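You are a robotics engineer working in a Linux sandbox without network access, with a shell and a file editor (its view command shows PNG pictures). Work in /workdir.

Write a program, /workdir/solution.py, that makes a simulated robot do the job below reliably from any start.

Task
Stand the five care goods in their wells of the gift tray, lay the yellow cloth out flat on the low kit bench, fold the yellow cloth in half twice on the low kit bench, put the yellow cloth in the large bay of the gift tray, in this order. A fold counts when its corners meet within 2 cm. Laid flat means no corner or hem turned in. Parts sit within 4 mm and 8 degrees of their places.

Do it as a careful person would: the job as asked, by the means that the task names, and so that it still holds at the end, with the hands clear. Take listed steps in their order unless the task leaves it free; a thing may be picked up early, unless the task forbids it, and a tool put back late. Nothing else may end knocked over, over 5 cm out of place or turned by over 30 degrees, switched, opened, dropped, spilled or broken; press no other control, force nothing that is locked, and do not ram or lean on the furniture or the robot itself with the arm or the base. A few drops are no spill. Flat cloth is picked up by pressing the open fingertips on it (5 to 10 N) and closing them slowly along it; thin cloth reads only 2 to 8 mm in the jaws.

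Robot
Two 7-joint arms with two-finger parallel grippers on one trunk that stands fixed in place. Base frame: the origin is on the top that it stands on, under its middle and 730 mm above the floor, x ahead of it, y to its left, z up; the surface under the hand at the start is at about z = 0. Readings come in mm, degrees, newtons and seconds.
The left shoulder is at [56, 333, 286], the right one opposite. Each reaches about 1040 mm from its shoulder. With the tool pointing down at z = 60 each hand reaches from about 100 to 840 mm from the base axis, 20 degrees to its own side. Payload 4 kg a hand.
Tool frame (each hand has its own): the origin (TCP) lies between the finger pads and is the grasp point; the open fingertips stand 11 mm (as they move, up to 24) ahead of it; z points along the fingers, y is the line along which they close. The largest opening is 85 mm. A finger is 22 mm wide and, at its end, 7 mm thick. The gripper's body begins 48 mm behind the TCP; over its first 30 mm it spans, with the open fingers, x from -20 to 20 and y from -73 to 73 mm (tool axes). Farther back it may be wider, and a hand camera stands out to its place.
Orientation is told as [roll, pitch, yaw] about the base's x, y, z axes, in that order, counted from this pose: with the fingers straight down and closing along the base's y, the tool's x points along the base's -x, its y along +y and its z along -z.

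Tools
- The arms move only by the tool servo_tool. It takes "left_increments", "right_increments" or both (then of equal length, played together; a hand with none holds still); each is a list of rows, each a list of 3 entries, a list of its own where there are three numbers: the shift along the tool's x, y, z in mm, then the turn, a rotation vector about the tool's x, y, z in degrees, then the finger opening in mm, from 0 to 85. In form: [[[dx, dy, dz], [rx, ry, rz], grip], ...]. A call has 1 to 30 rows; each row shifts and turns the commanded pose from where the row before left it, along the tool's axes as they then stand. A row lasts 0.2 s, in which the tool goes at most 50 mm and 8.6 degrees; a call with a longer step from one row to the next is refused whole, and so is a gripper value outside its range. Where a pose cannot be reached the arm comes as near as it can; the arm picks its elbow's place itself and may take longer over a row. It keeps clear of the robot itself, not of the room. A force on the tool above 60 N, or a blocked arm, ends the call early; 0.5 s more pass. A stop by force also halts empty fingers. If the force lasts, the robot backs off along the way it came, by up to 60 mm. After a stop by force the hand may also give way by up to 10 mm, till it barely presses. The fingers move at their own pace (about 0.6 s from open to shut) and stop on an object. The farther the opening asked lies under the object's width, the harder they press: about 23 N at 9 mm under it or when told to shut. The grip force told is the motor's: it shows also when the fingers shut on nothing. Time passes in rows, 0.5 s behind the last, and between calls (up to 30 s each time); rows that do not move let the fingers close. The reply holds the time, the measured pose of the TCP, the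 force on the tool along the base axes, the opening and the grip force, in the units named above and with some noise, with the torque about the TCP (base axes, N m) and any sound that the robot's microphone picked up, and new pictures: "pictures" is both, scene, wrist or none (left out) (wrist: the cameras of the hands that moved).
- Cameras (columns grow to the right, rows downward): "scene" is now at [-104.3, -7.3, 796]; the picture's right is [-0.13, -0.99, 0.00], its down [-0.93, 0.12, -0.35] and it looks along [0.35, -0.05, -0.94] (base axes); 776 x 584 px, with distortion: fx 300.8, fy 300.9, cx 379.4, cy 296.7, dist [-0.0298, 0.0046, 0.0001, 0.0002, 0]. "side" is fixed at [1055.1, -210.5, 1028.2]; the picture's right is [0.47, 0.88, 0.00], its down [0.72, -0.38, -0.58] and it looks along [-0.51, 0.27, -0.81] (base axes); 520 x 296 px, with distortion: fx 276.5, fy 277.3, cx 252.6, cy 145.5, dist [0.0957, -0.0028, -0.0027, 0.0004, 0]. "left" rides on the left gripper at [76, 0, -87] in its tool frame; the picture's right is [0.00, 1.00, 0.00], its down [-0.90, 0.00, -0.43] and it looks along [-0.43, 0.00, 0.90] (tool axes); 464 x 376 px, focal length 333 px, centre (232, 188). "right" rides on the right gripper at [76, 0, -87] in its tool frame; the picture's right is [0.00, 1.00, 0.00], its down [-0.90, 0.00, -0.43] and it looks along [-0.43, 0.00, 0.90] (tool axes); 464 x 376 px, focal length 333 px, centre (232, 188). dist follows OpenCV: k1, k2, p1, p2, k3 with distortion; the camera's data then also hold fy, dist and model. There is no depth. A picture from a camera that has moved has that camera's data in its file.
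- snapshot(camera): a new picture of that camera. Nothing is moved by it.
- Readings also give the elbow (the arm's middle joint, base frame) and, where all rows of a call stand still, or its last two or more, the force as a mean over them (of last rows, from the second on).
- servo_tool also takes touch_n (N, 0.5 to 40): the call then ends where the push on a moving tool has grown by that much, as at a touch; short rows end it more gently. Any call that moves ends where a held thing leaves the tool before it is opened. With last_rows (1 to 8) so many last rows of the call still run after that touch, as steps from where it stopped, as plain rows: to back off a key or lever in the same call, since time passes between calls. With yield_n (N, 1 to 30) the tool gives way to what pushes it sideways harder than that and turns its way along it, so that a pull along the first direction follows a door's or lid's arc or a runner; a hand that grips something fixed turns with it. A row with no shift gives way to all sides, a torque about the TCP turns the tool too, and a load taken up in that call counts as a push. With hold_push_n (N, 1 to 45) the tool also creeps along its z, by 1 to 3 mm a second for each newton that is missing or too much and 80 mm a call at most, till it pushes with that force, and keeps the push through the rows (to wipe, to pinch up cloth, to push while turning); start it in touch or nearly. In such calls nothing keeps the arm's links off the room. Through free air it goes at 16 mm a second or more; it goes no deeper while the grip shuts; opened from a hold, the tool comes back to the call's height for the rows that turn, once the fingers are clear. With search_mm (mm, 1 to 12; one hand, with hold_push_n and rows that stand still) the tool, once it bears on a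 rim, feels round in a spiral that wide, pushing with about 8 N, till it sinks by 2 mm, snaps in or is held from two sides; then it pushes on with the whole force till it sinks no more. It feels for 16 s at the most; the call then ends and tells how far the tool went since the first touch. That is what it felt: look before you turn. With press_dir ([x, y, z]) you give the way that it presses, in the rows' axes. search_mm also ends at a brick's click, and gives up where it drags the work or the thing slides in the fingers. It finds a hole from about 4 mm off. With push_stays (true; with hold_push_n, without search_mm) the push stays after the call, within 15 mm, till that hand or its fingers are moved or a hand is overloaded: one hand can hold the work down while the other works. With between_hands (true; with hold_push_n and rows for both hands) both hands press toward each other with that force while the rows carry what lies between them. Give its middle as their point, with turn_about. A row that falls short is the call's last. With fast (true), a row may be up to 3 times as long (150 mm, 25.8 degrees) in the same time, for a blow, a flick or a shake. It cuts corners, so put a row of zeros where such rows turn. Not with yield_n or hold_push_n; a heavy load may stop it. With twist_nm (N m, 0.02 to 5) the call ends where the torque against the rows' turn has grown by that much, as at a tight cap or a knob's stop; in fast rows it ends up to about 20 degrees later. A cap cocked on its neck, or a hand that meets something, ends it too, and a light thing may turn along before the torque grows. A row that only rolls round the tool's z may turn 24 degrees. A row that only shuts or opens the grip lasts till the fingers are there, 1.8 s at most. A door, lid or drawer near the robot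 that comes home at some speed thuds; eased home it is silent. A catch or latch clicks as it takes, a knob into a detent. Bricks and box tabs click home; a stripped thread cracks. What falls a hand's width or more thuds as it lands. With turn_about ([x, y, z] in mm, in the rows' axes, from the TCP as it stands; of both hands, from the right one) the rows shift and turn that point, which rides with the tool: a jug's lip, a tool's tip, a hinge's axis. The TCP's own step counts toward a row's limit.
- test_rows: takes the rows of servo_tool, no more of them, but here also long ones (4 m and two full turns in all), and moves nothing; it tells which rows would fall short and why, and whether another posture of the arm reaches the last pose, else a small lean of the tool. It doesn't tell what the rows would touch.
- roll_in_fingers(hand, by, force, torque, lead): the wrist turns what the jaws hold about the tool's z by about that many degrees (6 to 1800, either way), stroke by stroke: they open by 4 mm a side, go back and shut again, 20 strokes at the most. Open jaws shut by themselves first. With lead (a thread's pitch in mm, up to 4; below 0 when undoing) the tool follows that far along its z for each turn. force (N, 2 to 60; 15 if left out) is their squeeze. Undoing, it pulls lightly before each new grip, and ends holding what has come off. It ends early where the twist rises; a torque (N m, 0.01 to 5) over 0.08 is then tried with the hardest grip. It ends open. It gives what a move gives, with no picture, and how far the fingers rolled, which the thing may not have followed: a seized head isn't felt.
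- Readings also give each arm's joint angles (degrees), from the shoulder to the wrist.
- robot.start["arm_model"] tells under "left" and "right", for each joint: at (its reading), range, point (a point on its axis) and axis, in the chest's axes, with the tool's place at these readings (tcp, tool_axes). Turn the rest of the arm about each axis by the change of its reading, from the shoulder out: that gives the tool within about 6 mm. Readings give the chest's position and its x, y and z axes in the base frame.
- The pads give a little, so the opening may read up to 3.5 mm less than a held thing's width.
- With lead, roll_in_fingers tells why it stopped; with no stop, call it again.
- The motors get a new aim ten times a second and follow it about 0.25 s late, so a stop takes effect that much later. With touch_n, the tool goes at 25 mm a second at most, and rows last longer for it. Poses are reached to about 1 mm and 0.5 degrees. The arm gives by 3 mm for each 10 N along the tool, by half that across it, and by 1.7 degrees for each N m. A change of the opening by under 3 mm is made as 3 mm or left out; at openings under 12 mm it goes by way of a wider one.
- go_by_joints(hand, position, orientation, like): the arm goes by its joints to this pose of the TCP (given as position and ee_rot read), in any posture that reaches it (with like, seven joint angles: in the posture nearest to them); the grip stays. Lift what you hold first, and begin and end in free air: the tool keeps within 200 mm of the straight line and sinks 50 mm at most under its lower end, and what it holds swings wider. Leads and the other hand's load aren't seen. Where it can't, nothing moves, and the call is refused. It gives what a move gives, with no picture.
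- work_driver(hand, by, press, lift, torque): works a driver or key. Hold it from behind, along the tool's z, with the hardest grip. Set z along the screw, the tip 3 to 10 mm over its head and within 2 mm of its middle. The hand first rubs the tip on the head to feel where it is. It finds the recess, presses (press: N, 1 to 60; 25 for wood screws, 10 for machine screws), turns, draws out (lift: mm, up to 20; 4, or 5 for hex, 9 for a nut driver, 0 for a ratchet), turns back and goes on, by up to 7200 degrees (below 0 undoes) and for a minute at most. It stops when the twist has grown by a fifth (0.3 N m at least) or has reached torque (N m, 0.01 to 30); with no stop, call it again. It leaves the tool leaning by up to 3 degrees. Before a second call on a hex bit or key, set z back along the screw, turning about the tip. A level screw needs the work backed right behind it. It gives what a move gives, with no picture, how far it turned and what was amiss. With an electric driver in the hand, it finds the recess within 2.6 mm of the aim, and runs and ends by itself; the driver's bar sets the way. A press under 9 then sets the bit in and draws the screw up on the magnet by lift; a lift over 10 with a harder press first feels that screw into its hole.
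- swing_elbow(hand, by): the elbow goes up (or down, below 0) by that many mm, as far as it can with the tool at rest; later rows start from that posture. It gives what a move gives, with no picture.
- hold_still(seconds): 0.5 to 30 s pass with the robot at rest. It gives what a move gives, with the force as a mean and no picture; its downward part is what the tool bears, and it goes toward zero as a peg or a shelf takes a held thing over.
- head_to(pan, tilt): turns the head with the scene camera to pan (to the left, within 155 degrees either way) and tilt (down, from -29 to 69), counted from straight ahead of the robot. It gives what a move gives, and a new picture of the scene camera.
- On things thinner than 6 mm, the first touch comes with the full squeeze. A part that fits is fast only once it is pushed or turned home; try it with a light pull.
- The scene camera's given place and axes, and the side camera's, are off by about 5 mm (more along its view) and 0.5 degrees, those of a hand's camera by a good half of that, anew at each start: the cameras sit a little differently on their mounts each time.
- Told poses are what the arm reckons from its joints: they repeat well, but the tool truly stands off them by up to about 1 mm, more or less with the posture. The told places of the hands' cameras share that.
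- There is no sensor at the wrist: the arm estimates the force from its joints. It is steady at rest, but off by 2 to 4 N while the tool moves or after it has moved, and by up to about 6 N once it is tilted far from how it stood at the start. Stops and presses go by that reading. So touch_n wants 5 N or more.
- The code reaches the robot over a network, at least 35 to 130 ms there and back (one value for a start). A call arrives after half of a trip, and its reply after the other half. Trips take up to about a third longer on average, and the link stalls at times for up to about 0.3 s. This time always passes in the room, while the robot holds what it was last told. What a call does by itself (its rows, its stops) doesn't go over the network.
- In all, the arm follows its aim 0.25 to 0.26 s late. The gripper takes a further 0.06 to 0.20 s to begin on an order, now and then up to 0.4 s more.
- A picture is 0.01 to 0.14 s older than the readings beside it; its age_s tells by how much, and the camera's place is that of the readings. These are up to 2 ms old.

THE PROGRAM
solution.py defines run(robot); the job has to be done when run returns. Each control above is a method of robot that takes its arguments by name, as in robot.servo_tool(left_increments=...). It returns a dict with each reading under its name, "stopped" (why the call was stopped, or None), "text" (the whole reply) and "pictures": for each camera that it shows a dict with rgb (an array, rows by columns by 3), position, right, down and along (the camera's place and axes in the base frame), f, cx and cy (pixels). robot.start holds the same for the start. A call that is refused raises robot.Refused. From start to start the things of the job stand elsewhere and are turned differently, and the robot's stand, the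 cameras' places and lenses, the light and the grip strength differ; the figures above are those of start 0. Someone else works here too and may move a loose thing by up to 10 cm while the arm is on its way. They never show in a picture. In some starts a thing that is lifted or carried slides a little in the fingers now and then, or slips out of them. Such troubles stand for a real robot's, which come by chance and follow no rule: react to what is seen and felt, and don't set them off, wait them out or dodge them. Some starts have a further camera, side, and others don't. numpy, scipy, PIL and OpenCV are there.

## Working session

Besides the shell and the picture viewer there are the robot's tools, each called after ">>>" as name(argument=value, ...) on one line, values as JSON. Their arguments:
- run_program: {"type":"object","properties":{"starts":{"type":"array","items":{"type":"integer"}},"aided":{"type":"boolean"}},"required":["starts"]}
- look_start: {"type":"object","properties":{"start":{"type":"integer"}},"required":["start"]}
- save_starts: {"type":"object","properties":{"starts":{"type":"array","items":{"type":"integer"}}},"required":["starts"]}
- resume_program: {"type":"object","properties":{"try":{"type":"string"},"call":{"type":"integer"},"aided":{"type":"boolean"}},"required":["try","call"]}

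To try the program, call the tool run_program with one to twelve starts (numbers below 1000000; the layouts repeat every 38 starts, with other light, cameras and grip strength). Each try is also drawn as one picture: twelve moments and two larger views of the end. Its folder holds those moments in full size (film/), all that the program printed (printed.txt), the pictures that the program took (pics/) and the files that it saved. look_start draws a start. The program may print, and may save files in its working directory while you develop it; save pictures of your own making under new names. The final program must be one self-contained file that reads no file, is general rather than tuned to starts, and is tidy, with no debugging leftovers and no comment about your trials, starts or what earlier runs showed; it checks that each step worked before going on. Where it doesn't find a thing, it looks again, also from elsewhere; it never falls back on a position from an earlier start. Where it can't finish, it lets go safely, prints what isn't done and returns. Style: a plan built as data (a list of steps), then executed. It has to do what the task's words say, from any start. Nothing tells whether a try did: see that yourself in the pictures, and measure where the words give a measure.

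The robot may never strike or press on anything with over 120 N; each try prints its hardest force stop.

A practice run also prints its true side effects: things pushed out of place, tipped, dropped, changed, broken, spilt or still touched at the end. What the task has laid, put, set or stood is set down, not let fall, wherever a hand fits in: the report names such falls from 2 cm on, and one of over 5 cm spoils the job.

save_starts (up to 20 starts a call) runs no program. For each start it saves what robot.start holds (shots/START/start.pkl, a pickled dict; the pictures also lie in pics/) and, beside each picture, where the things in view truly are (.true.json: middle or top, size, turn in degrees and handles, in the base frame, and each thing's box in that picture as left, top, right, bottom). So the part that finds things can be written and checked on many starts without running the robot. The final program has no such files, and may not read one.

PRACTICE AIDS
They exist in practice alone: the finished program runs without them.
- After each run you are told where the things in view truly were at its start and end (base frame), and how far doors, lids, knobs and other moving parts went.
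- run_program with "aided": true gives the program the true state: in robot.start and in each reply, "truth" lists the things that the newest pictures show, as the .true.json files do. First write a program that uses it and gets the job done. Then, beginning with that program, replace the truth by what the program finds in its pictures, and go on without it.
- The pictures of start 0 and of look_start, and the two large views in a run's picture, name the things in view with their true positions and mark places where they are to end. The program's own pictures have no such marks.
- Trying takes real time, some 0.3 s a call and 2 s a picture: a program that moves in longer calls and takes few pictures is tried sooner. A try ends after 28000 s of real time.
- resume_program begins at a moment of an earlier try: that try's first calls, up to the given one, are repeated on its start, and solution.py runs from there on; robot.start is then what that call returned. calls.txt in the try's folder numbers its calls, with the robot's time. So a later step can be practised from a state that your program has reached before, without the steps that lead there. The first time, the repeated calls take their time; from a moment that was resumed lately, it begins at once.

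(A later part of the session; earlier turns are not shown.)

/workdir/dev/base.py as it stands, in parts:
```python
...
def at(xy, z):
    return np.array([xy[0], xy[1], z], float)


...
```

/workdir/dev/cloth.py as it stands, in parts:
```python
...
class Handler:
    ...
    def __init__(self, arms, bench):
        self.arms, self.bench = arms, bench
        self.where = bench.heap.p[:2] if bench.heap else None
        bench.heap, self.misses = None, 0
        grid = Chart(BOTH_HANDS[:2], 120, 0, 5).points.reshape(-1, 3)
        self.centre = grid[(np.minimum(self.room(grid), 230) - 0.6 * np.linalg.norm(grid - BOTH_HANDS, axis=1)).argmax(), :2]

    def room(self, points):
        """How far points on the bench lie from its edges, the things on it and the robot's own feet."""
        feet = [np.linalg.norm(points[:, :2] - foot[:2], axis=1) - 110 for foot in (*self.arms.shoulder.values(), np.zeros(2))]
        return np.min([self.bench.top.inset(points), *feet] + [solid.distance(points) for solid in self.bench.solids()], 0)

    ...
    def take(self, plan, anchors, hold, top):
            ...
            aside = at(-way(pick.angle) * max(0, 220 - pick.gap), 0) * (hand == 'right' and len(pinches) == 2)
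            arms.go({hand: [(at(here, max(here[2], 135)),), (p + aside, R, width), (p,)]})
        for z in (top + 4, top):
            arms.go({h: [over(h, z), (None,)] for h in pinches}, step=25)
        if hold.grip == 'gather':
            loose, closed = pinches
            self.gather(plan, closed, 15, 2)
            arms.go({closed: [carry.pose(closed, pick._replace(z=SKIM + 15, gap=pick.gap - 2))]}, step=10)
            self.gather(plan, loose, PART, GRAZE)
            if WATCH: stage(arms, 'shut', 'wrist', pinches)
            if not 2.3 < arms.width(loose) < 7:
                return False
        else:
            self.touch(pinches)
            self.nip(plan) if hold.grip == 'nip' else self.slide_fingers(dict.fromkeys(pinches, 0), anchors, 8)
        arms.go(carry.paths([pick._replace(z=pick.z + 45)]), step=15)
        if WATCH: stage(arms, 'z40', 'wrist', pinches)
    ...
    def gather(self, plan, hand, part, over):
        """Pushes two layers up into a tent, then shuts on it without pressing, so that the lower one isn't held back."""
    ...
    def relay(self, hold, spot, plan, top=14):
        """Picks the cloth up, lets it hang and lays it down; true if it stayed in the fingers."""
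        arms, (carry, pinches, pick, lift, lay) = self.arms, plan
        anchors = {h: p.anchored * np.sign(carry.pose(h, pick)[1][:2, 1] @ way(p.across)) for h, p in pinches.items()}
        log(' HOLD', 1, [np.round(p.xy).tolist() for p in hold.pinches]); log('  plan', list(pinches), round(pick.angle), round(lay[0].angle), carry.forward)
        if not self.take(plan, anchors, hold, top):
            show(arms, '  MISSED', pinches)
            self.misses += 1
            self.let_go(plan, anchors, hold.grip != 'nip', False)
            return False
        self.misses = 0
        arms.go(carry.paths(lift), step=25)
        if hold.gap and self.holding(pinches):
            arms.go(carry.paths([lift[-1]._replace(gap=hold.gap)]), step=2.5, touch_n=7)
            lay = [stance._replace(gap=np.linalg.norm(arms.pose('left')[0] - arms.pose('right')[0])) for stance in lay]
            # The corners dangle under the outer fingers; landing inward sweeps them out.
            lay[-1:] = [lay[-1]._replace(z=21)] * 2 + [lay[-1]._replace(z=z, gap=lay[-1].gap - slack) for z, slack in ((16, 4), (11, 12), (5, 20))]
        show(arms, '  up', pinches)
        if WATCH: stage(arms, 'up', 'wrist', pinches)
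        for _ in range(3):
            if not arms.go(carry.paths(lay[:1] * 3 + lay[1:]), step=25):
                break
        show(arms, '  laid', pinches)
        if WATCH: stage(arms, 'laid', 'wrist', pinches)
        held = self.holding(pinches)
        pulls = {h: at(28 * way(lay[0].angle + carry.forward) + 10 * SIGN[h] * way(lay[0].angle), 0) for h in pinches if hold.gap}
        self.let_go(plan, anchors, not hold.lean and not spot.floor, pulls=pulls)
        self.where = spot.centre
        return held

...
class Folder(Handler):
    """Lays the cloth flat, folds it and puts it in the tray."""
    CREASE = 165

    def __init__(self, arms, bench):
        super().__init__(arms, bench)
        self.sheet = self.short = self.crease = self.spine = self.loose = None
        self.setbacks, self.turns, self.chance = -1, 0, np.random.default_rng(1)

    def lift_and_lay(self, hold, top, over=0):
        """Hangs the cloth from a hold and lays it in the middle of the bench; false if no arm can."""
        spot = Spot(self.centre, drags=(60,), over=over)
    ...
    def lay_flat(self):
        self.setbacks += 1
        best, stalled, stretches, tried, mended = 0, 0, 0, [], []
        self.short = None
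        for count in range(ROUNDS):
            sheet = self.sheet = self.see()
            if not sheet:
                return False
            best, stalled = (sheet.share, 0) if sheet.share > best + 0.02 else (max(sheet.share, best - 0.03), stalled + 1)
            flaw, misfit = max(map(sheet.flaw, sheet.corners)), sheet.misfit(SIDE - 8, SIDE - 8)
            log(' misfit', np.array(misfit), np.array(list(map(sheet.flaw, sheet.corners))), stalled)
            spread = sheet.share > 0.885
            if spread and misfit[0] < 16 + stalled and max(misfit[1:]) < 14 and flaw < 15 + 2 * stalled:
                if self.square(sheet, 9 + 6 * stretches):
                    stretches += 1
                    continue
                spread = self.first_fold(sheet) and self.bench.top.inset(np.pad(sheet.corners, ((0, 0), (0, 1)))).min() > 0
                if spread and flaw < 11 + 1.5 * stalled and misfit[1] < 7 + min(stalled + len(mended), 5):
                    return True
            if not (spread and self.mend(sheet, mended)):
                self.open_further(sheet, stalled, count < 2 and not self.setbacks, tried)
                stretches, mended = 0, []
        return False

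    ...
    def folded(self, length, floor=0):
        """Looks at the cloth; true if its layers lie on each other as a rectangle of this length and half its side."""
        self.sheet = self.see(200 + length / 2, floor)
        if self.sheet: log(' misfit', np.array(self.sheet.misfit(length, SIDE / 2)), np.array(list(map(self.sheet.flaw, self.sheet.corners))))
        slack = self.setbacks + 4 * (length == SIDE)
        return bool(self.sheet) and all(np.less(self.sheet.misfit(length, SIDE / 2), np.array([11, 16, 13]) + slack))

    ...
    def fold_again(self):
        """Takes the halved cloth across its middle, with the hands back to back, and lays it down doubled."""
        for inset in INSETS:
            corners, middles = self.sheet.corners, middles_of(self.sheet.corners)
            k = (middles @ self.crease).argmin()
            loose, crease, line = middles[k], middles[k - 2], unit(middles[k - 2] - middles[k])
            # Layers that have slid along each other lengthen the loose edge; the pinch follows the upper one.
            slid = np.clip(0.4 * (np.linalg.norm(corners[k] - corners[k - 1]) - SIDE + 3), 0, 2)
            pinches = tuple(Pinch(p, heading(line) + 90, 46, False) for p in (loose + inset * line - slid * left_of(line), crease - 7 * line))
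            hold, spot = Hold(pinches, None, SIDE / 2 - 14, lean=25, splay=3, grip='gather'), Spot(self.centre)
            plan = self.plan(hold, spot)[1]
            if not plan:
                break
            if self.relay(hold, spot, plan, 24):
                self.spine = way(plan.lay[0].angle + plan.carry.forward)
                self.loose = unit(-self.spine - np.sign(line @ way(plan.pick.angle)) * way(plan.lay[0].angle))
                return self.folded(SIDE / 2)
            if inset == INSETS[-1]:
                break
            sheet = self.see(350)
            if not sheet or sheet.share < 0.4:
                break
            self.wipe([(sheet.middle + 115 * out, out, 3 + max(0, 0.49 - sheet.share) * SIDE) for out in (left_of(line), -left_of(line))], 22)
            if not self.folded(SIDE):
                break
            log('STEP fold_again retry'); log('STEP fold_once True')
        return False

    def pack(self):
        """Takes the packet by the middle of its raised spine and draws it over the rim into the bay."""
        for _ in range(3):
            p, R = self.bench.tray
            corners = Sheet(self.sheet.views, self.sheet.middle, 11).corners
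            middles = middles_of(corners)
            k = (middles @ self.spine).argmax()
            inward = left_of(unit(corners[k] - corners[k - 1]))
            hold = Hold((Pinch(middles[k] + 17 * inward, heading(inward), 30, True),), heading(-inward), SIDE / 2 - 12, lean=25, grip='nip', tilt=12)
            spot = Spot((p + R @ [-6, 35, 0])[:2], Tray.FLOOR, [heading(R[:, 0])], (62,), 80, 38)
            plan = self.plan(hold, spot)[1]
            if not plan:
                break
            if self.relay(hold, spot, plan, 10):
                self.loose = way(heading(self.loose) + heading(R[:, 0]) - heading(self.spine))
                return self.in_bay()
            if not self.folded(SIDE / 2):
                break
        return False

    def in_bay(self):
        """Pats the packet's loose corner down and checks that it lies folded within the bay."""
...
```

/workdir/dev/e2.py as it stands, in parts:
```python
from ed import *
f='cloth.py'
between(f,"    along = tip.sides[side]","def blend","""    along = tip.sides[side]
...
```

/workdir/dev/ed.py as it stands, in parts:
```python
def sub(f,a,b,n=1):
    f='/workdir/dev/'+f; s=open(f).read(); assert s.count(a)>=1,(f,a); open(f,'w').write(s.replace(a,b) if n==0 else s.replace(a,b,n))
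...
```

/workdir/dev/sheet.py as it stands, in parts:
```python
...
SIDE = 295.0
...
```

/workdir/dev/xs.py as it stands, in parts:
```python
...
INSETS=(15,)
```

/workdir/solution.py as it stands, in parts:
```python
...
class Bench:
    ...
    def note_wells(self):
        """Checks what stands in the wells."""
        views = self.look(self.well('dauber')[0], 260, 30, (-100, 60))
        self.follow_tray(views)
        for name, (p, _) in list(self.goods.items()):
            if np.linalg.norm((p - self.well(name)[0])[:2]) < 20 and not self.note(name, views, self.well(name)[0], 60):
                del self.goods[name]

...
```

```bash
cd /workdir; cat dev/goods.py
```

```text
# ---------------------------------------------------------------- choosing grips

# Heights on each thing's axis at which it is gripped, and how far the fingertips may reach past that point.
GRIPS = {'tin': ((20,), (6, 9)), 'bottle': ((38, 47), (14, 9, 5)), 'dauber': ((42,), (14, 9, 5)),
         'stick': ((29,), (10, 6, 2.5)), 'block': ((20,), (9, 5, 2.5))}
FOUND = 0.24
Move = namedtuple('Move', 'merit name pick opening thickness goal place')


@functools.cache
def hand_balls(opening, held):
    """The hand as balls (x, y, z, radius) in the tool frame, with the fingertips as far ahead as they come."""
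    tip = tip_length(held)
    balls = [[x, side * (opening / 2 + y), tip - 2 - back, 2]
             for back, thick in ((0, 7), (8, 7), (16, 7.5), (26, 12), (38, 17))
             for y in (2, thick - 2) for x in (-9, 0, 9) for side in (1, -1)]
    balls += [[0, side * (opening / 2 + 12), tip - 54, 14] for side in (1, -1)]
    balls += [[0, y, -68, 20] for y in (-53, -27, 0, 27, 53)] + [[-30, 0, -100, 24]]
    balls += [[78, y, -100, 22] for y in (-25, 0, 25)] + [[0, 0, z, 48] for z in range(-125, -330, -40)]
    return np.array(balls)


def clearance(balls, poses, solids):
    """For each pose, the least gap between the balls and the solids or the bench top."""
    p, R = (np.array(part) for part in zip(*poses))
    points = p[:, None] + balls[:, :3] @ R.transpose(0, 2, 1)
    gaps = points[..., 2] + 1.5
    low, high = points.min((0, 1)) - 60, points.max((0, 1)) + 60
    for solid in solids:
        size = np.linalg.norm(solid.half)
        if (solid.p + size > low).all() and (solid.p - size < high).all():
            gaps = np.minimum(gaps, solid.distance(points))
    return (gaps - balls[:, 3]).min(1)


def lean_of(R):
    return math.degrees(math.acos(np.clip(-R[2, 2], -1, 1)))


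def plumb(R):
    """The nearest orientation with the fingers straight down."""
    return turn(unit(cross(R[:, 2], -UP)) * lean_of(R)) @ R


def relative(frame_pose, pose):
    return frame_pose[1].T @ (pose[0] - frame_pose[0]), frame_pose[1].T @ pose[1]


def compose(frame_pose, pose):
    return frame_pose[0] + frame_pose[1] @ pose[0], frame_pose[1] @ pose[1]


def raised(pose, by):
    return pose[0] + UP * by, pose[1]


def backed(pose, by):
    return pose[0] - by * pose[1][:, 2], pose[1]


class Bench:
    """What is known of the bench and the things on it, and the looking that keeps it up to date."""

    def __init__(self, arms):
        self.arms, self.mount = arms, np.zeros(6)
        self.top = self.tray = self.board = self.heap = None
        self.goods = {}

    def view(self):
        """The left camera's picture from the last move."""
        view = View(self.arms.now['pictures']['left'], self.mount, (*self.arms.pose('left'), self.arms.width('left')))
        view.raw = self.arms.now['pictures']['left'], (*self.arms.pose('left'), self.arms.width('left'))  #DBG
        return view

    def look(self, target, distance, slant, bearings):
        """Pictures of target from several sides; at bearing 0 the camera stands beyond it."""
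        views, target = [], np.asarray(target, float)
        self.arms.straighten('left')
        azimuth = heading(target - self.arms.shoulder['left'])
        if self.arms.now['left_joint angles'][6] * self.arms.posture('left', target, rpy(0, 0, azimuth + 180 + bearings[0])).roll < 0:
            bearings = bearings[::-1]
        for bearing in bearings:
            poses = []
            for nearer, less, turned in itertools.product((1, 0.85, 0.7), (0, 10, 20), (1, 0.7, 1.3)):
                R = rpy(0, 25.5 - slant + less, azimuth + 180 + bearing * turned)
                poses.append((target - R @ (nearer * distance * np.array([-0.43, 0, 0.903]) + [76, 0, -87]), R))
            pose = max(poses, key=lambda pose: min(self.arms.ease('left', *pose), 3))
            p, R = self.arms.pose('left')
            self.arms.go({'left': [(at(p, max(p[2], 135)),), (*pose, 85), (None,)]}, pictures='wrist')
            if 'left' in self.arms.now['pictures']:
                views.append(self.view())
        return views

    def others(self, without):
        return [Solid(*pose, GOODS[name].size, GOODS[name].round) for name, pose in self.goods.items() if name != without]

    def solids(self, without=None):
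        solids = TRAY.solids(*self.tray) + [s for s in (self.board, self.heap) if s]
        if self.board:
            solids.append(Solid(at(self.board.p, 14), self.board.R, (32, 32, 10)))
        return solids + self.others(without)

    def well(self, name):
        return compose(self.tray, (np.array([Tray.WELLS[name][0], Tray.ROW, Tray.SEAT + GOODS[name].height / 2]), np.eye(3)))

    def seated(self, name):
        if name not in self.goods:
            return False
        p, R = relative(self.well(name), self.goods[name])
        return np.linalg.norm(p[:2]) < 3 and abs(p[2]) < 4.5 and R[2, 2] > 0.995

    def survey(self):
        """Finds the bench and the tray, and sets the left camera's mount right by the tray's edges."""
        scene = View(self.arms.robot.start['pictures']['scene'])
        self.arms.go({'right': [(self.arms.shoulder['right'] + [280, 20, -20],)]})
        for pan in (20, -20, 50):
            self.top = find_bench(scene)
            p = find_tray([scene], self.top, self.top.p, 560, 4)[1]
            high = self.look(p + at(130 * unit((p - self.arms.shoulder['left'])[:2]), 0), 580, 3, (-80, 80))
            _, p, R = find_tray(high, self.top, p, 60, 2.5)
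            views = self.look(p + R @ [0, -85, 20], 275, 20, (-125, -45, 45, 125))
            self.mount[:] = 0
            p, R, support = fit_edges(TRAY, p, R, views + high, (10, 10, 0.7, 0.1, 0.1, 3), (14, 8, 4, 3, 2, 1.5, 1.5), self.mount)
            log('tray', p, heading(R[:, 0]), support, self.mount)
            if support > 0.55:
                self.tray = p, R
                self.board = find_board(high, p, 450, 3)
                self.note_heap(high, p, 520)
                return True
            self.arms.now = self.arms.robot.head_to(pan=pan, tilt=62)
            scene = View(self.arms.now['pictures']['scene'])
        return False

    def note_heap(self, views, middle, half):
        chart = Chart(middle, half, 12, 3)
        patch = largest_patch((chart.paint(views, lambda v: v.colour('cloth'))[0] > 0.4) & (self.top.inset(chart.points) > -20))
        if patch is not None and cv2.contourArea(patch) * chart.step ** 2 > 4000:
            self.heap = Heap(chart, cv2.fillPoly(np.zeros(chart.points.shape[:2], np.uint8), [patch], 1))

    def follow_tray(self, views):
        """Brings the tray's pose up to date, with what stands in it."""
        inside = {name: relative(self.tray, pose) for name, pose in self.goods.items() if self.seated(name)}
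        freedom = (2, 2, 0.01, 0.01, 0.01, 0.6)
        p, R, support = fit_edges(TRAY, *self.tray, views, freedom, (3, 2, 1.5))
        if support < 0.4:
            _, p, R = find_tray(views, self.top, self.tray[0], 140, 2.5)
            p, R, support = fit_edges(TRAY, p + UP * self.tray[0][2], R, views, (5, 5, 0.01, 0.01, 0.01, 3), (8, 4, 3, 2, 1.5))
        log('follow', p - self.tray[0], support)
        if support >= 0.4:
            self.tray = p, R
            self.goods.update({name: compose(self.tray, pose) for name, pose in inside.items()})
        return support >= 0.4

    def note(self, name, views, middle, radius):
        """Looks for one of the goods, in its well and within radius of middle."""
        fit, well = (0.0,), self.well(name)
        if np.linalg.norm((well[0] - middle)[:2]) < radius + 10:
            fit = refine(GOODS[name], *well, views, (1, 1, 2, 3, 3, 2), above=Tray.INSERT + 1)
        if fit[0] < 1.4 * FOUND:
            fit = max(fit, locate(name, views, middle, radius), key=lambda fit: fit[0])
        quality, p, R = (*fit, None, None)[:3]
        log('note', name, radius, round(quality, 2), *err(self, name, p, R))
        if quality < FOUND or self.top.inset(p) < -15:
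            return False
        self.goods[name] = p, R
        return True

    def note_wells(self):
        """Checks what stands in the wells."""
        views = self.look(self.well('dauber')[0], 260, 30, (-100, 60))
        self.follow_tray(views)
        for name, (p, _) in list(self.goods.items()):
            if np.linalg.norm((p - self.well(name)[0])[:2]) < 20 and not self.note(name, views, self.well(name)[0], 60):
                del self.goods[name]

    def inspect(self, target):
        """A close look round a place, for all the loose goods near it."""
        views = self.look(at(target, 20), 285, 32, (-115, 0, 115))
        for name in GOODS:
            if name not in self.goods:
                self.note(name, views, target, 160)
            elif not self.seated(name) and np.linalg.norm((self.goods[name][0] - target)[:2]) < 100:
                p = self.goods.pop(name)[0]
                self.note(name, views, p, 15) or self.note(name, views, p, 150)

    def search(self, first=None):
        """Looks over the bench, place by place, until all the goods are found."""
        middle = self.board.p if self.board else self.tray[0]
        places = [middle] + [middle + at(200 * d, 0) for d in circle(6)] + [self.tray[0] + self.tray[1] @ [x, -280, 0] for x in (120, -120)]
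        for place in ([] if first is None else [first]) + [p for p in places if self.top.inset(p) > 0]:
            if len(self.goods) == len(GOODS):
                break
            views = self.look(at(place, 15), 430, 24, (-120, -40, 40, 120))
            if place is middle:
                self.board = find_board(views, middle, 200, 2) or self.board
            for name in GOODS:
                if name not in self.goods:
                    self.note(name, views, place, 250)


class Packer:
    """Stands the goods in their wells with the left hand."""

    def __init__(self, arms, bench):
        self.arms, self.bench = arms, bench
        self.misses = dict.fromkeys(GOODS, 0)

    def holds(self, name):
        """Ways to hold a thing: merit, the tool's pose in the thing's frame, the thickness between the jaws, the side."""
        shape, (p, R) = GOODS[name], self.bench.goods[name]
        slants = (0, 15, 30) if R[2, 2] > 0.85 else (0, 15, 30, 45, 55, 65, 90)
        sides = range(0, 360, 15 if shape.round else 90)
        for height, depth, slant, sign, side in itertools.product(*GRIPS[name], slants, (1, -1), sides):
            L = turn([0, 0, side]) @ turn([0, sign * slant, 0]) @ DOWN
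            lean = lean_of(R @ L)
            if lean < 56 and (slant or sign > 0) and (slant < 45 or abs((R @ L)[2, 1]) < 0.3):
                thickness = shape.size[0 if side % 180 else 1]
                merit = 0.2 * depth - 0.05 * slant - 0.04 * lean - 0.002 * max(slant - 45, 0) ** 2 - 6 * abs((R @ L)[2, 1]) * (slant > 30)
                yield merit, (UP * (height - shape.height / 2) + (depth - tip_length(thickness)) * L[:, 2], L), thickness, side

    def goals(self, name, side):
        """Where a thing may be set down, as (kind, merit, poses): its well, or the free bench for a new grip."""
        shape, bench = GOODS[name], self.bench
        p, R = bench.well(name)
        column = np.vstack([p + UP * z + 0.6 * shape.hull @ R.T for z in (0, 20)])
        if all(solid.distance(column).min() > 0 for solid in bench.others(name)):
            yield 'well', 14, [(p, R @ turn([0, 0, yaw])) for yaw in range(0, 360, 15 if shape.round else 180)]
        spots = [bench.tray[0] + bench.tray[1] @ [x, y, 0] for y in (-245, -320) for x in (130, 40, -50)]
        spots = [s for s in spots if bench.top.inset(s) > 80 and min(o.distance(at(s, 8)[None])[0] for o in bench.solids(name)) > 75]
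        yaws = [turn([0, 0, yaw]) for yaw in range(0, 360, 30)]
        yield 'stand', 6 if bench.goods[name][1][2, 2] < 0.95 else -12, [(at(s, shape.height / 2), Z) for s in spots for Z in yaws]
        if bench.goods[name][1][2, 2] < 0.5:
            lying = [Z @ turn([0, 90 * way_up, 0]) @ turn([0, 0, -side]) for Z in yaws for way_up in (1, -1)]
            yield 'lay', -3, [(at(s, -(shape.hull @ Q[2]).min()), Q) for s in spots[:2] for Q in lying]

    def best_move(self, name):
        shape, solids = GOODS[name], self.bench.solids(name)
        p, R = self.bench.goods[name]
        if shape.round:
            R = turn([0, 0, heading(R[:, 2])]) @ turn([0, lean_of(-R), 0])
            self.bench.goods[name] = p, R
        picks = []
        for thickness, holds in itertools.groupby(sorted(self.holds(name), key=lambda h: h[2]), key=lambda h: h[2]):
            holds = [(h, compose((p, R), h[1])) for h in holds]
            holds = [(h, pose, min(self.arms.ease('left', *pose), self.arms.ease('left', *backed(pose, 70)))) for h, pose in holds]
            holds = [hold for hold in holds if hold[2] > 0]
            for play in (11, 7, 4) if holds else ():
                balls = hand_balls(thickness + 2 * play, thickness)
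                gaps = np.minimum(*(clearance(balls, [backed(hold[1], by) for hold in holds], solids) for by in (0, 20)))
                picks += [(h[0] + 0.6 * min(gap, 8) + 4 * min(gap - 2, 0) + 0.3 * play + 0.06 * min(ease, 20), h, pose, thickness + 2 * play)
                          for (h, pose, ease), gap in zip(holds, gaps) if gap > -1.5]
        best, tried = None, set()
        for merit, (_, hold, thickness, side), pose, opening in sorted(picks, key=lambda pick: -pick[0]):
            kind = (round(hold[0][2]), round(hold[1][2, 2], 2), round(hold[1][2, 0], 2), 0 if shape.round else side)
            if kind in tried or (best and merit + 18 < best.merit):
                continue
            tried.add(kind)
            for goal, bonus, targets in self.goals(name, side):
                tools = [compose(target, hold) for target in targets]
                tools = [(tool, min(self.arms.ease('left', *tool), self.arms.ease('left', *raised(tool, 60)))) for tool in tools]
                tools = [(tool, ease) for tool, ease in tools if ease > 0 and lean_of(tool[1]) < (35 if goal == 'well' else 70)]
                gaps = clearance(hand_balls(thickness + 4, thickness), [tool for tool, _ in tools], solids) if tools else []
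                for (tool, ease), gap in zip(tools, gaps):
                    worth = merit + bonus + 0.7 * min(gap, 4) + 0.04 * min(ease, 30)
                    if gap > 0.3 and (not best or worth > best.merit):
                        best = Move(worth, name, pose, opening, thickness, goal, tool)
        return best

    def grasp(self, move):
        """Takes hold of the thing, if a last look finds it and its neighbours where they were."""
        arms, bench, shape = self.arms, self.bench, GOODS[move.name]
        hover = backed(move.pick, 70)
        arms.go({'left': [(at(hover[0], max(hover[0][2], 135)), hover[1], 85), hover, (None,)]}, pictures='wrist')
        if arms.now['stopped']:
            return False
        p, R = bench.goods[move.name]
        q, _, support = fit_edges(shape, p, R, [bench.view()], (2, 2, 0.5, 1, 1, 2), (4, 3, 2, 1.5))
        log('hover', round(support, 2), q - p)
        if support < 0.3 or np.linalg.norm(q - p) > 3:
            return False
        arms.go({'left': [(None, None, move.opening), (None,), backed(move.pick, 50)]}, step=20)
        stopped = arms.go({'left': [move.pick]}, step=5, touch_n=12)
        if stopped and np.linalg.norm(arms.pose('left')[0] - move.pick[0]) > 2.5:
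            show(arms, 'blocked', ['left'])
            return self.withdraw(move.opening)
        arms.go({'left': [(None, None, 0), (None,)]})
        show(arms, 'closed', ['left'])
        return abs(arms.width('left') - move.thickness + 2) < 7 or self.withdraw(move.opening)

    def withdraw(self, opening):
        self.arms.go({'left': [(None, None, opening), (None,)]})
        pose = self.arms.pose('left')
        self.arms.go({'left': [backed(pose, 12), (*backed(pose, 24), opening + 6), backed(pose, 70)]}, step=12)
        return False

    def carry(self, move, held, to):
        """Carries the thing over the others, with room for it to slide down in the fingers."""
        arms = self.arms
        shape, solids, start = GOODS[move.name], self.bench.solids(move.name), arms.pose('left')
        load = held[0] + shape.hull @ held[1].T
        load = np.vstack([load, load + [0, 0, 22]])
        balls = np.vstack([hand_balls(move.thickness, move.thickness), np.column_stack([load, np.zeros(len(load))])])
        for lift in range(20, 200, 10):
            level = max(start[0][2] + lift, to[0][2])
            stops = [(at(start[0], level), start[1]), (at(to[0], level), to[1])]
            if min(arms.ease('left', *pose, passing=True) for pose in arms.trace('left', stops)) < 4:
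                stops[1:1] = [(p, plumb(R)) for p, R in stops]
            if clearance(balls, arms.trace('left', stops), solids).min() > 8:
                break
        log('carry', lift, len(stops))
        if not arms.go({'left': [raised(start, 10)]}, step=10):
            arms.go({'left': stops + [to, (None,)]}, step=28, angle=7, pictures='wrist')
        if self.holding(move) and not arms.reached('left', to):
            log('SHORT')
            arms.go_by_joints('left', *raised(to, 110))
            arms.go({'left': [to, (None,)]}, step=28, pictures='wrist')

    def holding(self, move):
        return self.arms.width('left') > min(move.thickness - 8, 12)

    def sense_hold(self, move, held):
        """The thing's pose in the fingers, from the picture of the last move."""
        shape, view, tool = GOODS[move.name], self.bench.view(), self.arms.pose('left')
        view.eye, view.axes = tool[1].T @ (view.eye - tool[0]), view.axes @ tool[1]
        sag = unit(-tool[1][2] * [1, 0, 1])
        slid = [(held[0] + down * sag + aside * cross(sag, [0, 1, 0]), turn([0, pitch, 0]) @ held[1])
                for down in range(0, 45, 6) for aside in (-10, -5, 0, 5, 10) for pitch in (-9, 0, 9)]
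        order = np.argsort(-colour_match(shape, *map(np.array, zip(*slid)), [view], -999))
        guesses = [(held, 1.25, 4, 1)] + [(slid[i], 1, 9, 3) for i in order[:60]]
        fits = []
        for pose, trust, reach, play in guesses:
            p, R, support = fit_edges(shape, *pose, [view], (play, 0.3, play, 0.3, play, 0.3), (reach, 4, 3, 2, 1.5), above=-999)
            tilt = np.linalg.norm(turn_of(R @ held[1].T))
            fits.append((trust * support * colour_match(shape, p[None], R[None], [view], -999)[0] ** 0.3 / (1 + tilt / 100), p, R))
        quality, p, R = max(fits, key=lambda fit: fit[0])
        t = truth(self.arms, NAMES[move.name])
        log('held', int(100 * quality), int(100 * fits[0][0]), p - held[0], turn_of(R @ held[1].T), 'true', relative(tool, (np.array(t['centre']), np.eye(3)))[0] - held[0] if t else '', t['tilt'] if t else '')
        dump(self.arms, move, held, self.bench.mount, t)
        return (p, R) if quality > 0.22 else held

    def set_down(self, move, held, target):
        """Lowers the thing onto its place, feeling for the well where it meets the rim."""
        arms = self.arms
        R = target[1] @ held[1].T
        tool = target[0] - R @ held[0], R
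        arms.go({'left': [raised(tool, 30), (None,), (None,)]}, step=10)
        arms.go({'left': [raised(tool, -8)]}, step=3, touch_n=6)
        show(arms, 'down', ['left']); log('  over', arms.pose('left')[0] - tool[0])
        if move.goal == 'well' and 5 < arms.pose('left')[0][2] - tool[0][2] < 17 and self.holding(move):
            still = [[[0, 0, 0], [0, 0, 0], arms.grip['left']]] * 3
            arms.play({'left': still}, hold_push_n=8, search_mm=4, press_dir=(-R[2]).tolist())
            log('  search', arms.pose('left')[0] - tool[0], arms.now['text'].splitlines()[-1][:200])
        return arms.pose('left')[0][2] - tool[0][2] < 5

    def shift(self, move):
        """Takes one thing to its well or to a place for a new grip."""
        arms, bench, name = self.arms, self.bench, move.name
        log('MOVE', name, move.goal, round(move.merit, 1), move.pick[0], 'lean', round(lean_of(move.pick[1])), round(lean_of(move.place[1])), move.opening)
        if not self.grasp(move):
            return False
        p, R = bench.goods.pop(name)
        planned = relative(move.pick, (p, R))
        held = relative(arms.pose('left'), (p, R))[0] * [1, 0, 1], planned[1]
        target = compose(move.place, planned)
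        on_tray, landed = relative(bench.tray, target), False
        self.carry(move, held, raised(move.place, 45))
        for attempt in range(3):
            if self.holding(move) and (attempt or 'left' not in arms.now['pictures']):
                arms.go({'left': [raised(arms.pose('left'), 30), (None,)]}, step=15, pictures='wrist')
            if not self.holding(move):
                show(arms, 'lost', ['left'])
                return self.withdraw(85)
            if move.goal == 'well':
                bench.follow_tray([bench.view()])
                target = compose(bench.tray, on_tray)
            held = self.sense_hold(move, held)
            landed = self.set_down(move, held, target)
            if landed:
                break
        self.withdraw(arms.width('left') + 6)
        bench.goods[name] = target
        return landed

    def fill_wells(self):
        bench, last = self.bench, None
        for _ in range(22):
            bench.search(last)
            waiting = [name for name in bench.goods if not bench.seated(name)]
            moves = [move for move in map(self.best_move, waiting) if move]
            if not moves:
                break
            name = max(moves, key=lambda move: move.merit - 5 * self.misses[move.name]).name
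            last = bench.goods[name][0]
            bench.inspect(last)
            move = name in bench.goods and self.best_move(name)
            if not move or not self.shift(move):
                self.misses[name] += 1
            last = self.arms.pose('left')[0]
            if move and move.goal == 'well':
                bench.note_wells()
        return all(bench.seated(name) for name in GOODS)
```

```bash
cd /workdir; for r in 039 037 016; do for d in runs/${r}_start*; do echo -n "$(basename $d) "; grep -o "t[0-9]*/[0-9]*" $d/log.txt | tail -1 | tr '\n' ' '; grep STEP $d/log.txt | tr '\n' ' '; echo; done; done; ls runs/039_start0; cat runs/039_start0/*.txt | head -5; cat dev/t55.py
```

```text
039_start0 t340/948 STEP lay_flat True 151.6 49 STEP fold_once True 200.6 65 STEP fold_again True 273.9 97 STEP pack True 360.8 123 
039_start12 t290/731 STEP lay_flat True 110.7 32 STEP fold_once True 152.5 48 STEP fold_again True 226.2 80 STEP pack True 310.8 106 
039_start14 t296/889 STEP lay_flat True 108.2 31 STEP fold_once True 151.2 47 STEP fold_again True 228.8 79 STEP pack True 316.8 105 
039_start17 t330/849 STEP lay_flat True 157.1 51 STEP fold_once True 202.4 67 STEP fold_again True 268.1 99 STEP pack True 349.8 125 
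039_start22 t243/670 STEP lay_flat True 155.9 51 STEP fold_once True 201.0 67 STEP fold_again False 254.3 91 
039_start25 t247/650 STEP lay_flat True 156.6 51 STEP fold_once True 201.7 67 STEP fold_again False 253.4 91 
039_start27 t340/898 STEP lay_flat True 163.2 52 STEP fold_once True 206.8 68 STEP fold_again True 271.9 100 STEP pack True 359.5 126 
039_start30 t242/582 STEP lay_flat True 160.3 50 STEP fold_once True 206.4 66 STEP fold_again False 249.2 90 
039_start36 t414/1068 STEP lay_flat True 235.8 81 STEP fold_once True 279.6 97 STEP fold_again True 351.3 129 STEP pack True 434.4 155 
039_start37 t347/979 STEP lay_flat True 155.8 49 STEP fold_once True 200.8 65 STEP fold_again True 283.8 97 STEP pack True 366.6 123 
039_start7 t322/841 STEP lay_flat True 147.2 49 STEP fold_once True 190.9 65 STEP fold_again True 252.2 97 STEP pack True 342.6 123 
039_start8 t382/967 STEP lay_flat True 202.8 71 STEP fold_once True 246.1 87 STEP fold_again True 319.0 119 STEP pack True 403.4 145 
037_start1 t650/1797 STEP lay_flat True 279.2 98 STEP fold_once True 324.7 114 STEP fold_again retry STEP fold_once True STEP fold_again retry STEP fold_once True STEP fold_again False 528.9 183 STEP lay_flat False 651.4 227 
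037_start10 t459/1400 STEP lay_flat True 278.0 93 STEP fold_once True 323.4 109 STEP fold_again True 391.7 138 STEP pack True 478.5 164 
037_start16 t668/1883 STEP lay_flat True 158.3 51 STEP fold_once True 203.7 67 STEP fold_again retry STEP fold_once True STEP fold_again True 374.1 130 STEP pack False 405.2 143 STEP lay_flat False 674.8 242 
037_start24 t406/1185 STEP lay_flat True 204.7 72 STEP fold_once True 250.7 88 STEP fold_again True 335.6 117 STEP pack True 425.5 143 
037_start28 t339/1043 STEP lay_flat True 157.1 49 STEP fold_once True 204.8 65 STEP fold_again True 270.8 94 STEP pack True 358.3 120 
037_start29 t555/1501 STEP lay_flat True 276.9 98 STEP fold_once True 321.8 114 STEP fold_again retry STEP fold_once True STEP fold_again True 490.3 177 STEP pack True 575.8 203 
037_start31 t640/1761 STEP lay_flat True 308.4 111 STEP fold_once True 357.9 127 STEP fold_again False 440.5 156 STEP lay_flat False 648.6 230 
037_start33 t363/1033 STEP lay_flat True 179.3 54 STEP fold_once True 228.8 70 STEP fold_again True 291.1 99 STEP pack True 383.0 125 
037_start35 t342/1076 STEP lay_flat True 148.0 50 STEP fold_once True 201.6 66 STEP fold_again True 274.9 95 STEP pack True 360.9 121 
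037_start4 t387/1129 STEP lay_flat True 202.0 69 STEP fold_once True 249.7 85 STEP fold_again True 316.9 114 STEP pack True 407.1 140 
037_start5 t395/1167 STEP lay_flat True 215.0 74 STEP fold_once True 263.8 90 STEP fold_again True 332.1 119 STEP pack True 414.6 145 
037_start9 t728/2041 STEP lay_flat False 736.2 268 
016_start0 t342/429 
016_start12 t324/450 
016_start17 t656/825 
016_start25 t321/435 
016_start3 t916/1110 
016_start30 t526/650 
016_start6 t319/446 
016_start8 t328/444 
calls.txt
film
film.png
log.txt
pics
printed.txt
sheets.pkl
solution.py
trace.txt
1 4.3 s servo_tool
2 8.2 s servo_tool
3 13.2 s servo_tool
4 16.1 s servo_tool
5 19.1 s servo_tool
import sys,glob,re,ast,numpy as np
for run in sys.argv[1:]:
    print('==',run)
    for d in sorted(glob.glob(f'../runs/{run}_start*'),key=lambda d:int(d.split('start')[1])):
        out=[];C=None
        for l in open(d+'/log.txt'):
            m=re.search(r'\((\[\[.*\]\]), [\d.]+\)',l)
            if l.startswith('SHEET') and m: C=np.array(ast.literal_eval(m.group(1)))
            if 'MISSED' in l: out.append('x')
            m=re.match(r'STEP (\w+) (True|False) ([\d.]+)',l)
            if m and C is not None:
                D=np.sort(np.linalg.norm(C[:,None]-C,axis=-1),axis=1); n=m.group(1); bad='' if m.group(2)=='True' else '!'
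                if n=='lay_flat': out.append(f"L{float(m.group(3)):.0f}(z{C[1,2]},{C[3,2]}){bad}")
                elif n=='fold_once': out.append(f"A{D[:,1].max():.0f}{bad}")
                else: out.append(f"{'B' if n=='fold_again' else 'P'}{D[:,3].max():.0f}{bad}")
        print(d.split('start')[1],*out)
```

```bash
cd /workdir/dev; cat t54.py; export OMP_NUM_THREADS=1; python3 t54.py 039 2>&1 | tail -20; grep -A12 "fold_once True" ../runs/039_start22/log.txt | cut -c1-220
```

```text
from sv import *
def one(run):
    out=[]
    T=open(f'/workdir/runs/{run}/log.txt').read(); i=T.find('STEP fold_once True')
    if i<0: return out
    n=T[:i].count('  SEE')-1; d=sheets(run)[n]; sh=mk(d); C=np.array(d['truth']['own_corners'])
    if not .45<sh.share<.52: return out
    M=middles_of(sh.corners); k=np.linalg.norm(M-C[:,:2].mean(0),axis=1).argmin(); loose,crease=M[k],M[k-2]; line=unit(crease-loose); u=-left_of(line)
    if np.linalg.norm(loose-crease)>170: return out
    x=(C[:,:2]-loose)@u; pos=np.flatnonzero(x>0); neg=np.flatnonzero(x<0)
    tp,bp=pos[np.argsort(-C[pos,2])]; tn,bn=neg[np.argsort(-C[neg,2])]
    L=np.linalg.norm(sh.corners[k]-sh.corners[k-1]); Lc=np.linalg.norm(sh.corners[k-2]-sh.corners[k-3])
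    skew=(loose-crease)@unit(sh.corners[k-2]-sh.corners[k-3]); skew*=np.sign(u@(sh.corners[k-2]-sh.corners[k-3]))
    pl=re.findall(r"  plan \[.*\] (\S+) (\S+) (\S+)",T[:i])[-1]
    return [(run,pl[1:],'top+',tp,'top %.1f bot %.1f L %.1f Lc %.1f skew %.1f'%((x[tp]+x[tn])/2,(x[bp]+x[bn])/2,L,Lc,skew))]
if __name__=='__main__':
    from multiprocessing import Pool
    runs=[r.split('/')[-1] for n in sys.argv[1:] for r in sorted(glob.glob(f'/workdir/runs/{n}_start*'))]
    for r in Pool(2).map(one,runs):
        for x in r: print(*x)
039_start0 ('165', '-90.0') top+ 0 top 1.1 bot -3.4 L 293.2 Lc 297.8 skew -1.6
039_start12 ('165', '-90.0') top+ 0 top 1.7 bot -0.4 L 293.2 Lc 295.9 skew -0.0
039_start14 ('165', '-90.0') top+ 0 top 1.4 bot -0.7 L 293.3 Lc 296.4 skew -0.6
039_start17 ('165', '-90.0') top+ 2 top 4.3 bot 0.0 L 294.9 Lc 296.8 skew -0.6
039_start22 ('165', '-90.0') top+ 2 top 0.8 bot 0.0 L 295.6 Lc 294.6 skew -1.0
039_start25 ('165', '-90.0') top+ 0 top -1.6 bot -2.2 L 294.0 Lc 297.6 skew 0.2
039_start27 ('165', '-90.0') top+ 0 top 0.3 bot 1.6 L 296.4 Lc 292.4 skew -2.9
039_start30 ('165', '-90.0') top+ 0 top -0.3 bot -0.4 L 290.9 Lc 297.9 skew -0.0
039_start36 ('165', '-90.0') top+ 0 top -0.6 bot -0.8 L 296.0 Lc 296.3 skew -0.5
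039_start37 ('165', '-90.0') top+ 0 top -1.6 bot -1.2 L 291.8 Lc 300.3 skew -0.7
039_start7 ('165', '-90.0') top+ 2 top 1.9 bot -1.3 L 296.0 Lc 296.6 skew 0.8
039_start8 ('165', '-90.0') top+ 0 top 2.1 bot -1.2 L 294.1 Lc 296.1 skew 3.8
STEP fold_once True 201.0 67
  plan 933.6 [['right', 'left'], 76, 90, -90, 100]
 HOLD 1 [[385.0, -91.0], [415.0, 29.0]]
  plan ['right', 'left'] 76 90 -90
  graze 23.2 [2.5, -1.6, 0.6] 14.8
> pressed [[249,-60,1],[252,-60,3],[512,-134,3],[512,-132,1]] 0.5 [27.3, 2.3]
  graze 23.4 [1.7, 0.5, -0.3] 26.9
> part [[249,-60,1],[251,-60,3],[512,-134,2],[511,-132,1]] 0.5 [26.9, 2.3]
> shut [[252,-64,1],[254,-64,3],[499,-140,2],[498,-139,1]] 0.4 [10.5, 2.3]
  MISSED t243/670 |r [386, -93, 32] [0, -3, 75] F[1, 0, 1] w10.5 g29 |l [415, 29, 43] [0, -3, -105] F[1, -1, -1] w2.3 g33 
STEP fold_again False 254.3 91
```

```bash
cd /workdir/dev; cp cloth.py cloth_039.py; cat ed.py; cat > e1.py <<'EOF'
from ed import *
f='cloth.py'
sub(f,'''        self.arms, self.bench = arms, bench
        self.where = bench.heap.p[:2] if bench.heap else None
        bench.heap, self.misses = None, 0
        grid =''','''        self.arms, self.bench = arms, bench
        self.where, self.centre, self.misses = None, None, 0

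    def choose_place(self):
        """Picks the free part of the bench that both hands reach."""
        self.where, self.bench.heap = self.bench.heap and self.bench.heap.p[:2], None
        grid =''')
sub(f,'''BOTH_HANDS, axis=1)).argmax(), :2]
''','''BOTH_HANDS, axis=1)).argmax(), :2]
        return self.room(at(self.centre, 0)[None])[0] > SIDE / 4
''')
sub(f,'self.gather(plan, loose, PART, GRAZE)','self.gather(plan, loose, 28, 6)')
sub(f,'for count in range(ROUNDS):','for count in range(12):')
sub(f,'''        for inset in INSETS:
''','''        for inset in self.INSETS:
''')
sub(f,'if inset == INSETS[-1]:','if inset == self.INSETS[-1]:')
sub(f,'    CREASE = 165\n','    CREASE, INSETS = 165, (15, 18, 14)\n')
sub(f,'''        for _ in range(3):
            p, R = self.bench.tray
''','''        self.bench.note_wells()
        for _ in range(3):
            if not self.folded(SIDE / 2):
                break
            p, R = self.bench.tray
''')
sub(f,'''            if not self.folded(SIDE / 2):
                break
        return False

    def in_bay''','''        return False

    def in_bay''')
EOF
python3 e1.py; grep -n "def pack" -A28 cloth.py; grep -n "class Heap" -A22 find.py vis.py; sed -n 1,149p find.py | grep -n "def "
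```

```text
def sub(f,a,b,n=1):
    f='/workdir/dev/'+f; s=open(f).read(); assert s.count(a)>=1,(f,a); open(f,'w').write(s.replace(a,b) if n==0 else s.replace(a,b,n))
def between(f,a,b,new):
    f='/workdir/dev/'+f; s=open(f).read(); i=s.index(a); j=s.index(b,i) if b else len(s); open(f,'w').write(s[:i]+new+s[j:])
574:    def pack(self):
575-        """Takes the packet by the middle of its raised spine and draws it over the rim into the bay."""
576-        self.bench.note_wells()
577-        for _ in range(3):
578-            if not self.folded(SIDE / 2):
579-                break
580-            p, R = self.bench.tray
581-            corners = Sheet(self.sheet.views, self.sheet.middle, 11).corners
582-            middles = middles_of(corners)
583-            k = (middles @ self.spine).argmax()
584-            inward = left_of(unit(corners[k] - corners[k - 1]))
585-            hold = Hold((Pinch(middles[k] + 17 * inward, heading(inward), 30, True),), heading(-inward), SIDE / 2 - 12, lean=25, grip='nip', tilt=12)
586-            spot = Spot((p + R @ [-6, 35, 0])[:2], Tray.FLOOR, [heading(R[:, 0])], (62,), 80, 38)
587-            plan = self.plan(hold, spot)[1]
588-            if not plan:
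589-                break
590-            if self.relay(hold, spot, plan, 10):
591-                self.loose = way(heading(self.loose) + heading(R[:, 0]) - heading(self.spine))
592-                return self.in_bay()
593-        return False
594-
595-    def in_bay(self):
596-        """Pats the packet's loose corner down and checks that it lies folded within the bay."""
597-        neat = self.folded(SIDE / 2, Tray.FLOOR)
598-        if self.sheet and self.sheet.share < 0.28:
599-            corner = self.sheet.corners[(self.sheet.corners @ self.loose).argmax()]
600-            out = unit(corner - self.sheet.middle)
601-            if self.wipe([(corner - 14 * out, out, 0)], floor=Tray.FLOOR + 3):
602-                neat = self.folded(SIDE / 2, Tray.FLOOR)
vis.py:244:class Heap:
vis.py-245-    """The crumpled cloth, to keep clear of."""
vis.py-246-
vis.py-247-    def __init__(self, chart, mask):
vis.py-248-        mask = mask.astype(np.uint8)
vis.py-249-        self.chart = chart
vis.py-250-        self.outside = chart.step * (cv2.distanceTransform(1 - mask, cv2.DIST_L2, 3) - cv2.distanceTransform(mask, cv2.DIST_L2, 3))
vis.py-251-        self.p = chart.points[mask > 0].mean(0)
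vis.py-252-        self.half = np.ptp(chart.points[mask > 0], axis=0) / 2 + 30
vis.py-253-
vis.py-254-    def distance(self, points):
vis.py-255-        outside = sample(self.outside, self.chart.pixel(points).clip(0, len(self.outside) - 1))
vis.py-256-        return 4 + np.maximum(outside, 0.7 * (points[..., 2] - np.clip(14 - outside, 14, 60)))
vis.py-257-
vis.py-258-
vis.py-259-class Tray:
vis.py-260-    """x runs along the row of wells toward the tin's, y from the wells toward the large bay."""
vis.py-261-    HALF, WALL, RIM, FLOOR, SEAT, INSERT, ROW, SPLIT = (105, 143), 7, 26, 8, 6, 18, -101, -66
vis.py-262-    WELLS = {'block': (-78, 14, 26), 'stick': (-50, 9), 'dauber': (-21, 16), 'bottle': (18, 18), 'tin': (66.8, 26)}
vis.py-263-
vis.py-264-    def __init__(self):
vis.py-265-        walls = [frame(*self.HALF, 6) + (0, self.RIM)]
vis.py-266-        points, normals = frame(self.HALF[0] - self.WALL, self.HALF[1] - self.WALL, 6)
8:def colour_match(shape, p, R, views, above=-99):
27:def likely_places(name, views, middle, radius, count):
45:def search_pose(shape, place, views):
65:def refine(shape, p, R, views, freedom=(4, 4, 4, 10, 10, 10), reaches=(4, 3, 2, 1.5), above=-99):
72:def settle_upright(shape, fit, views):
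81:def settle_block(best, views):
100:def locate(name, views, middle, radius):
113:def find_tray(views, bench, middle, half, step):
132:def find_board(views, middle, half, step):
143:def find_bench(scene):
```

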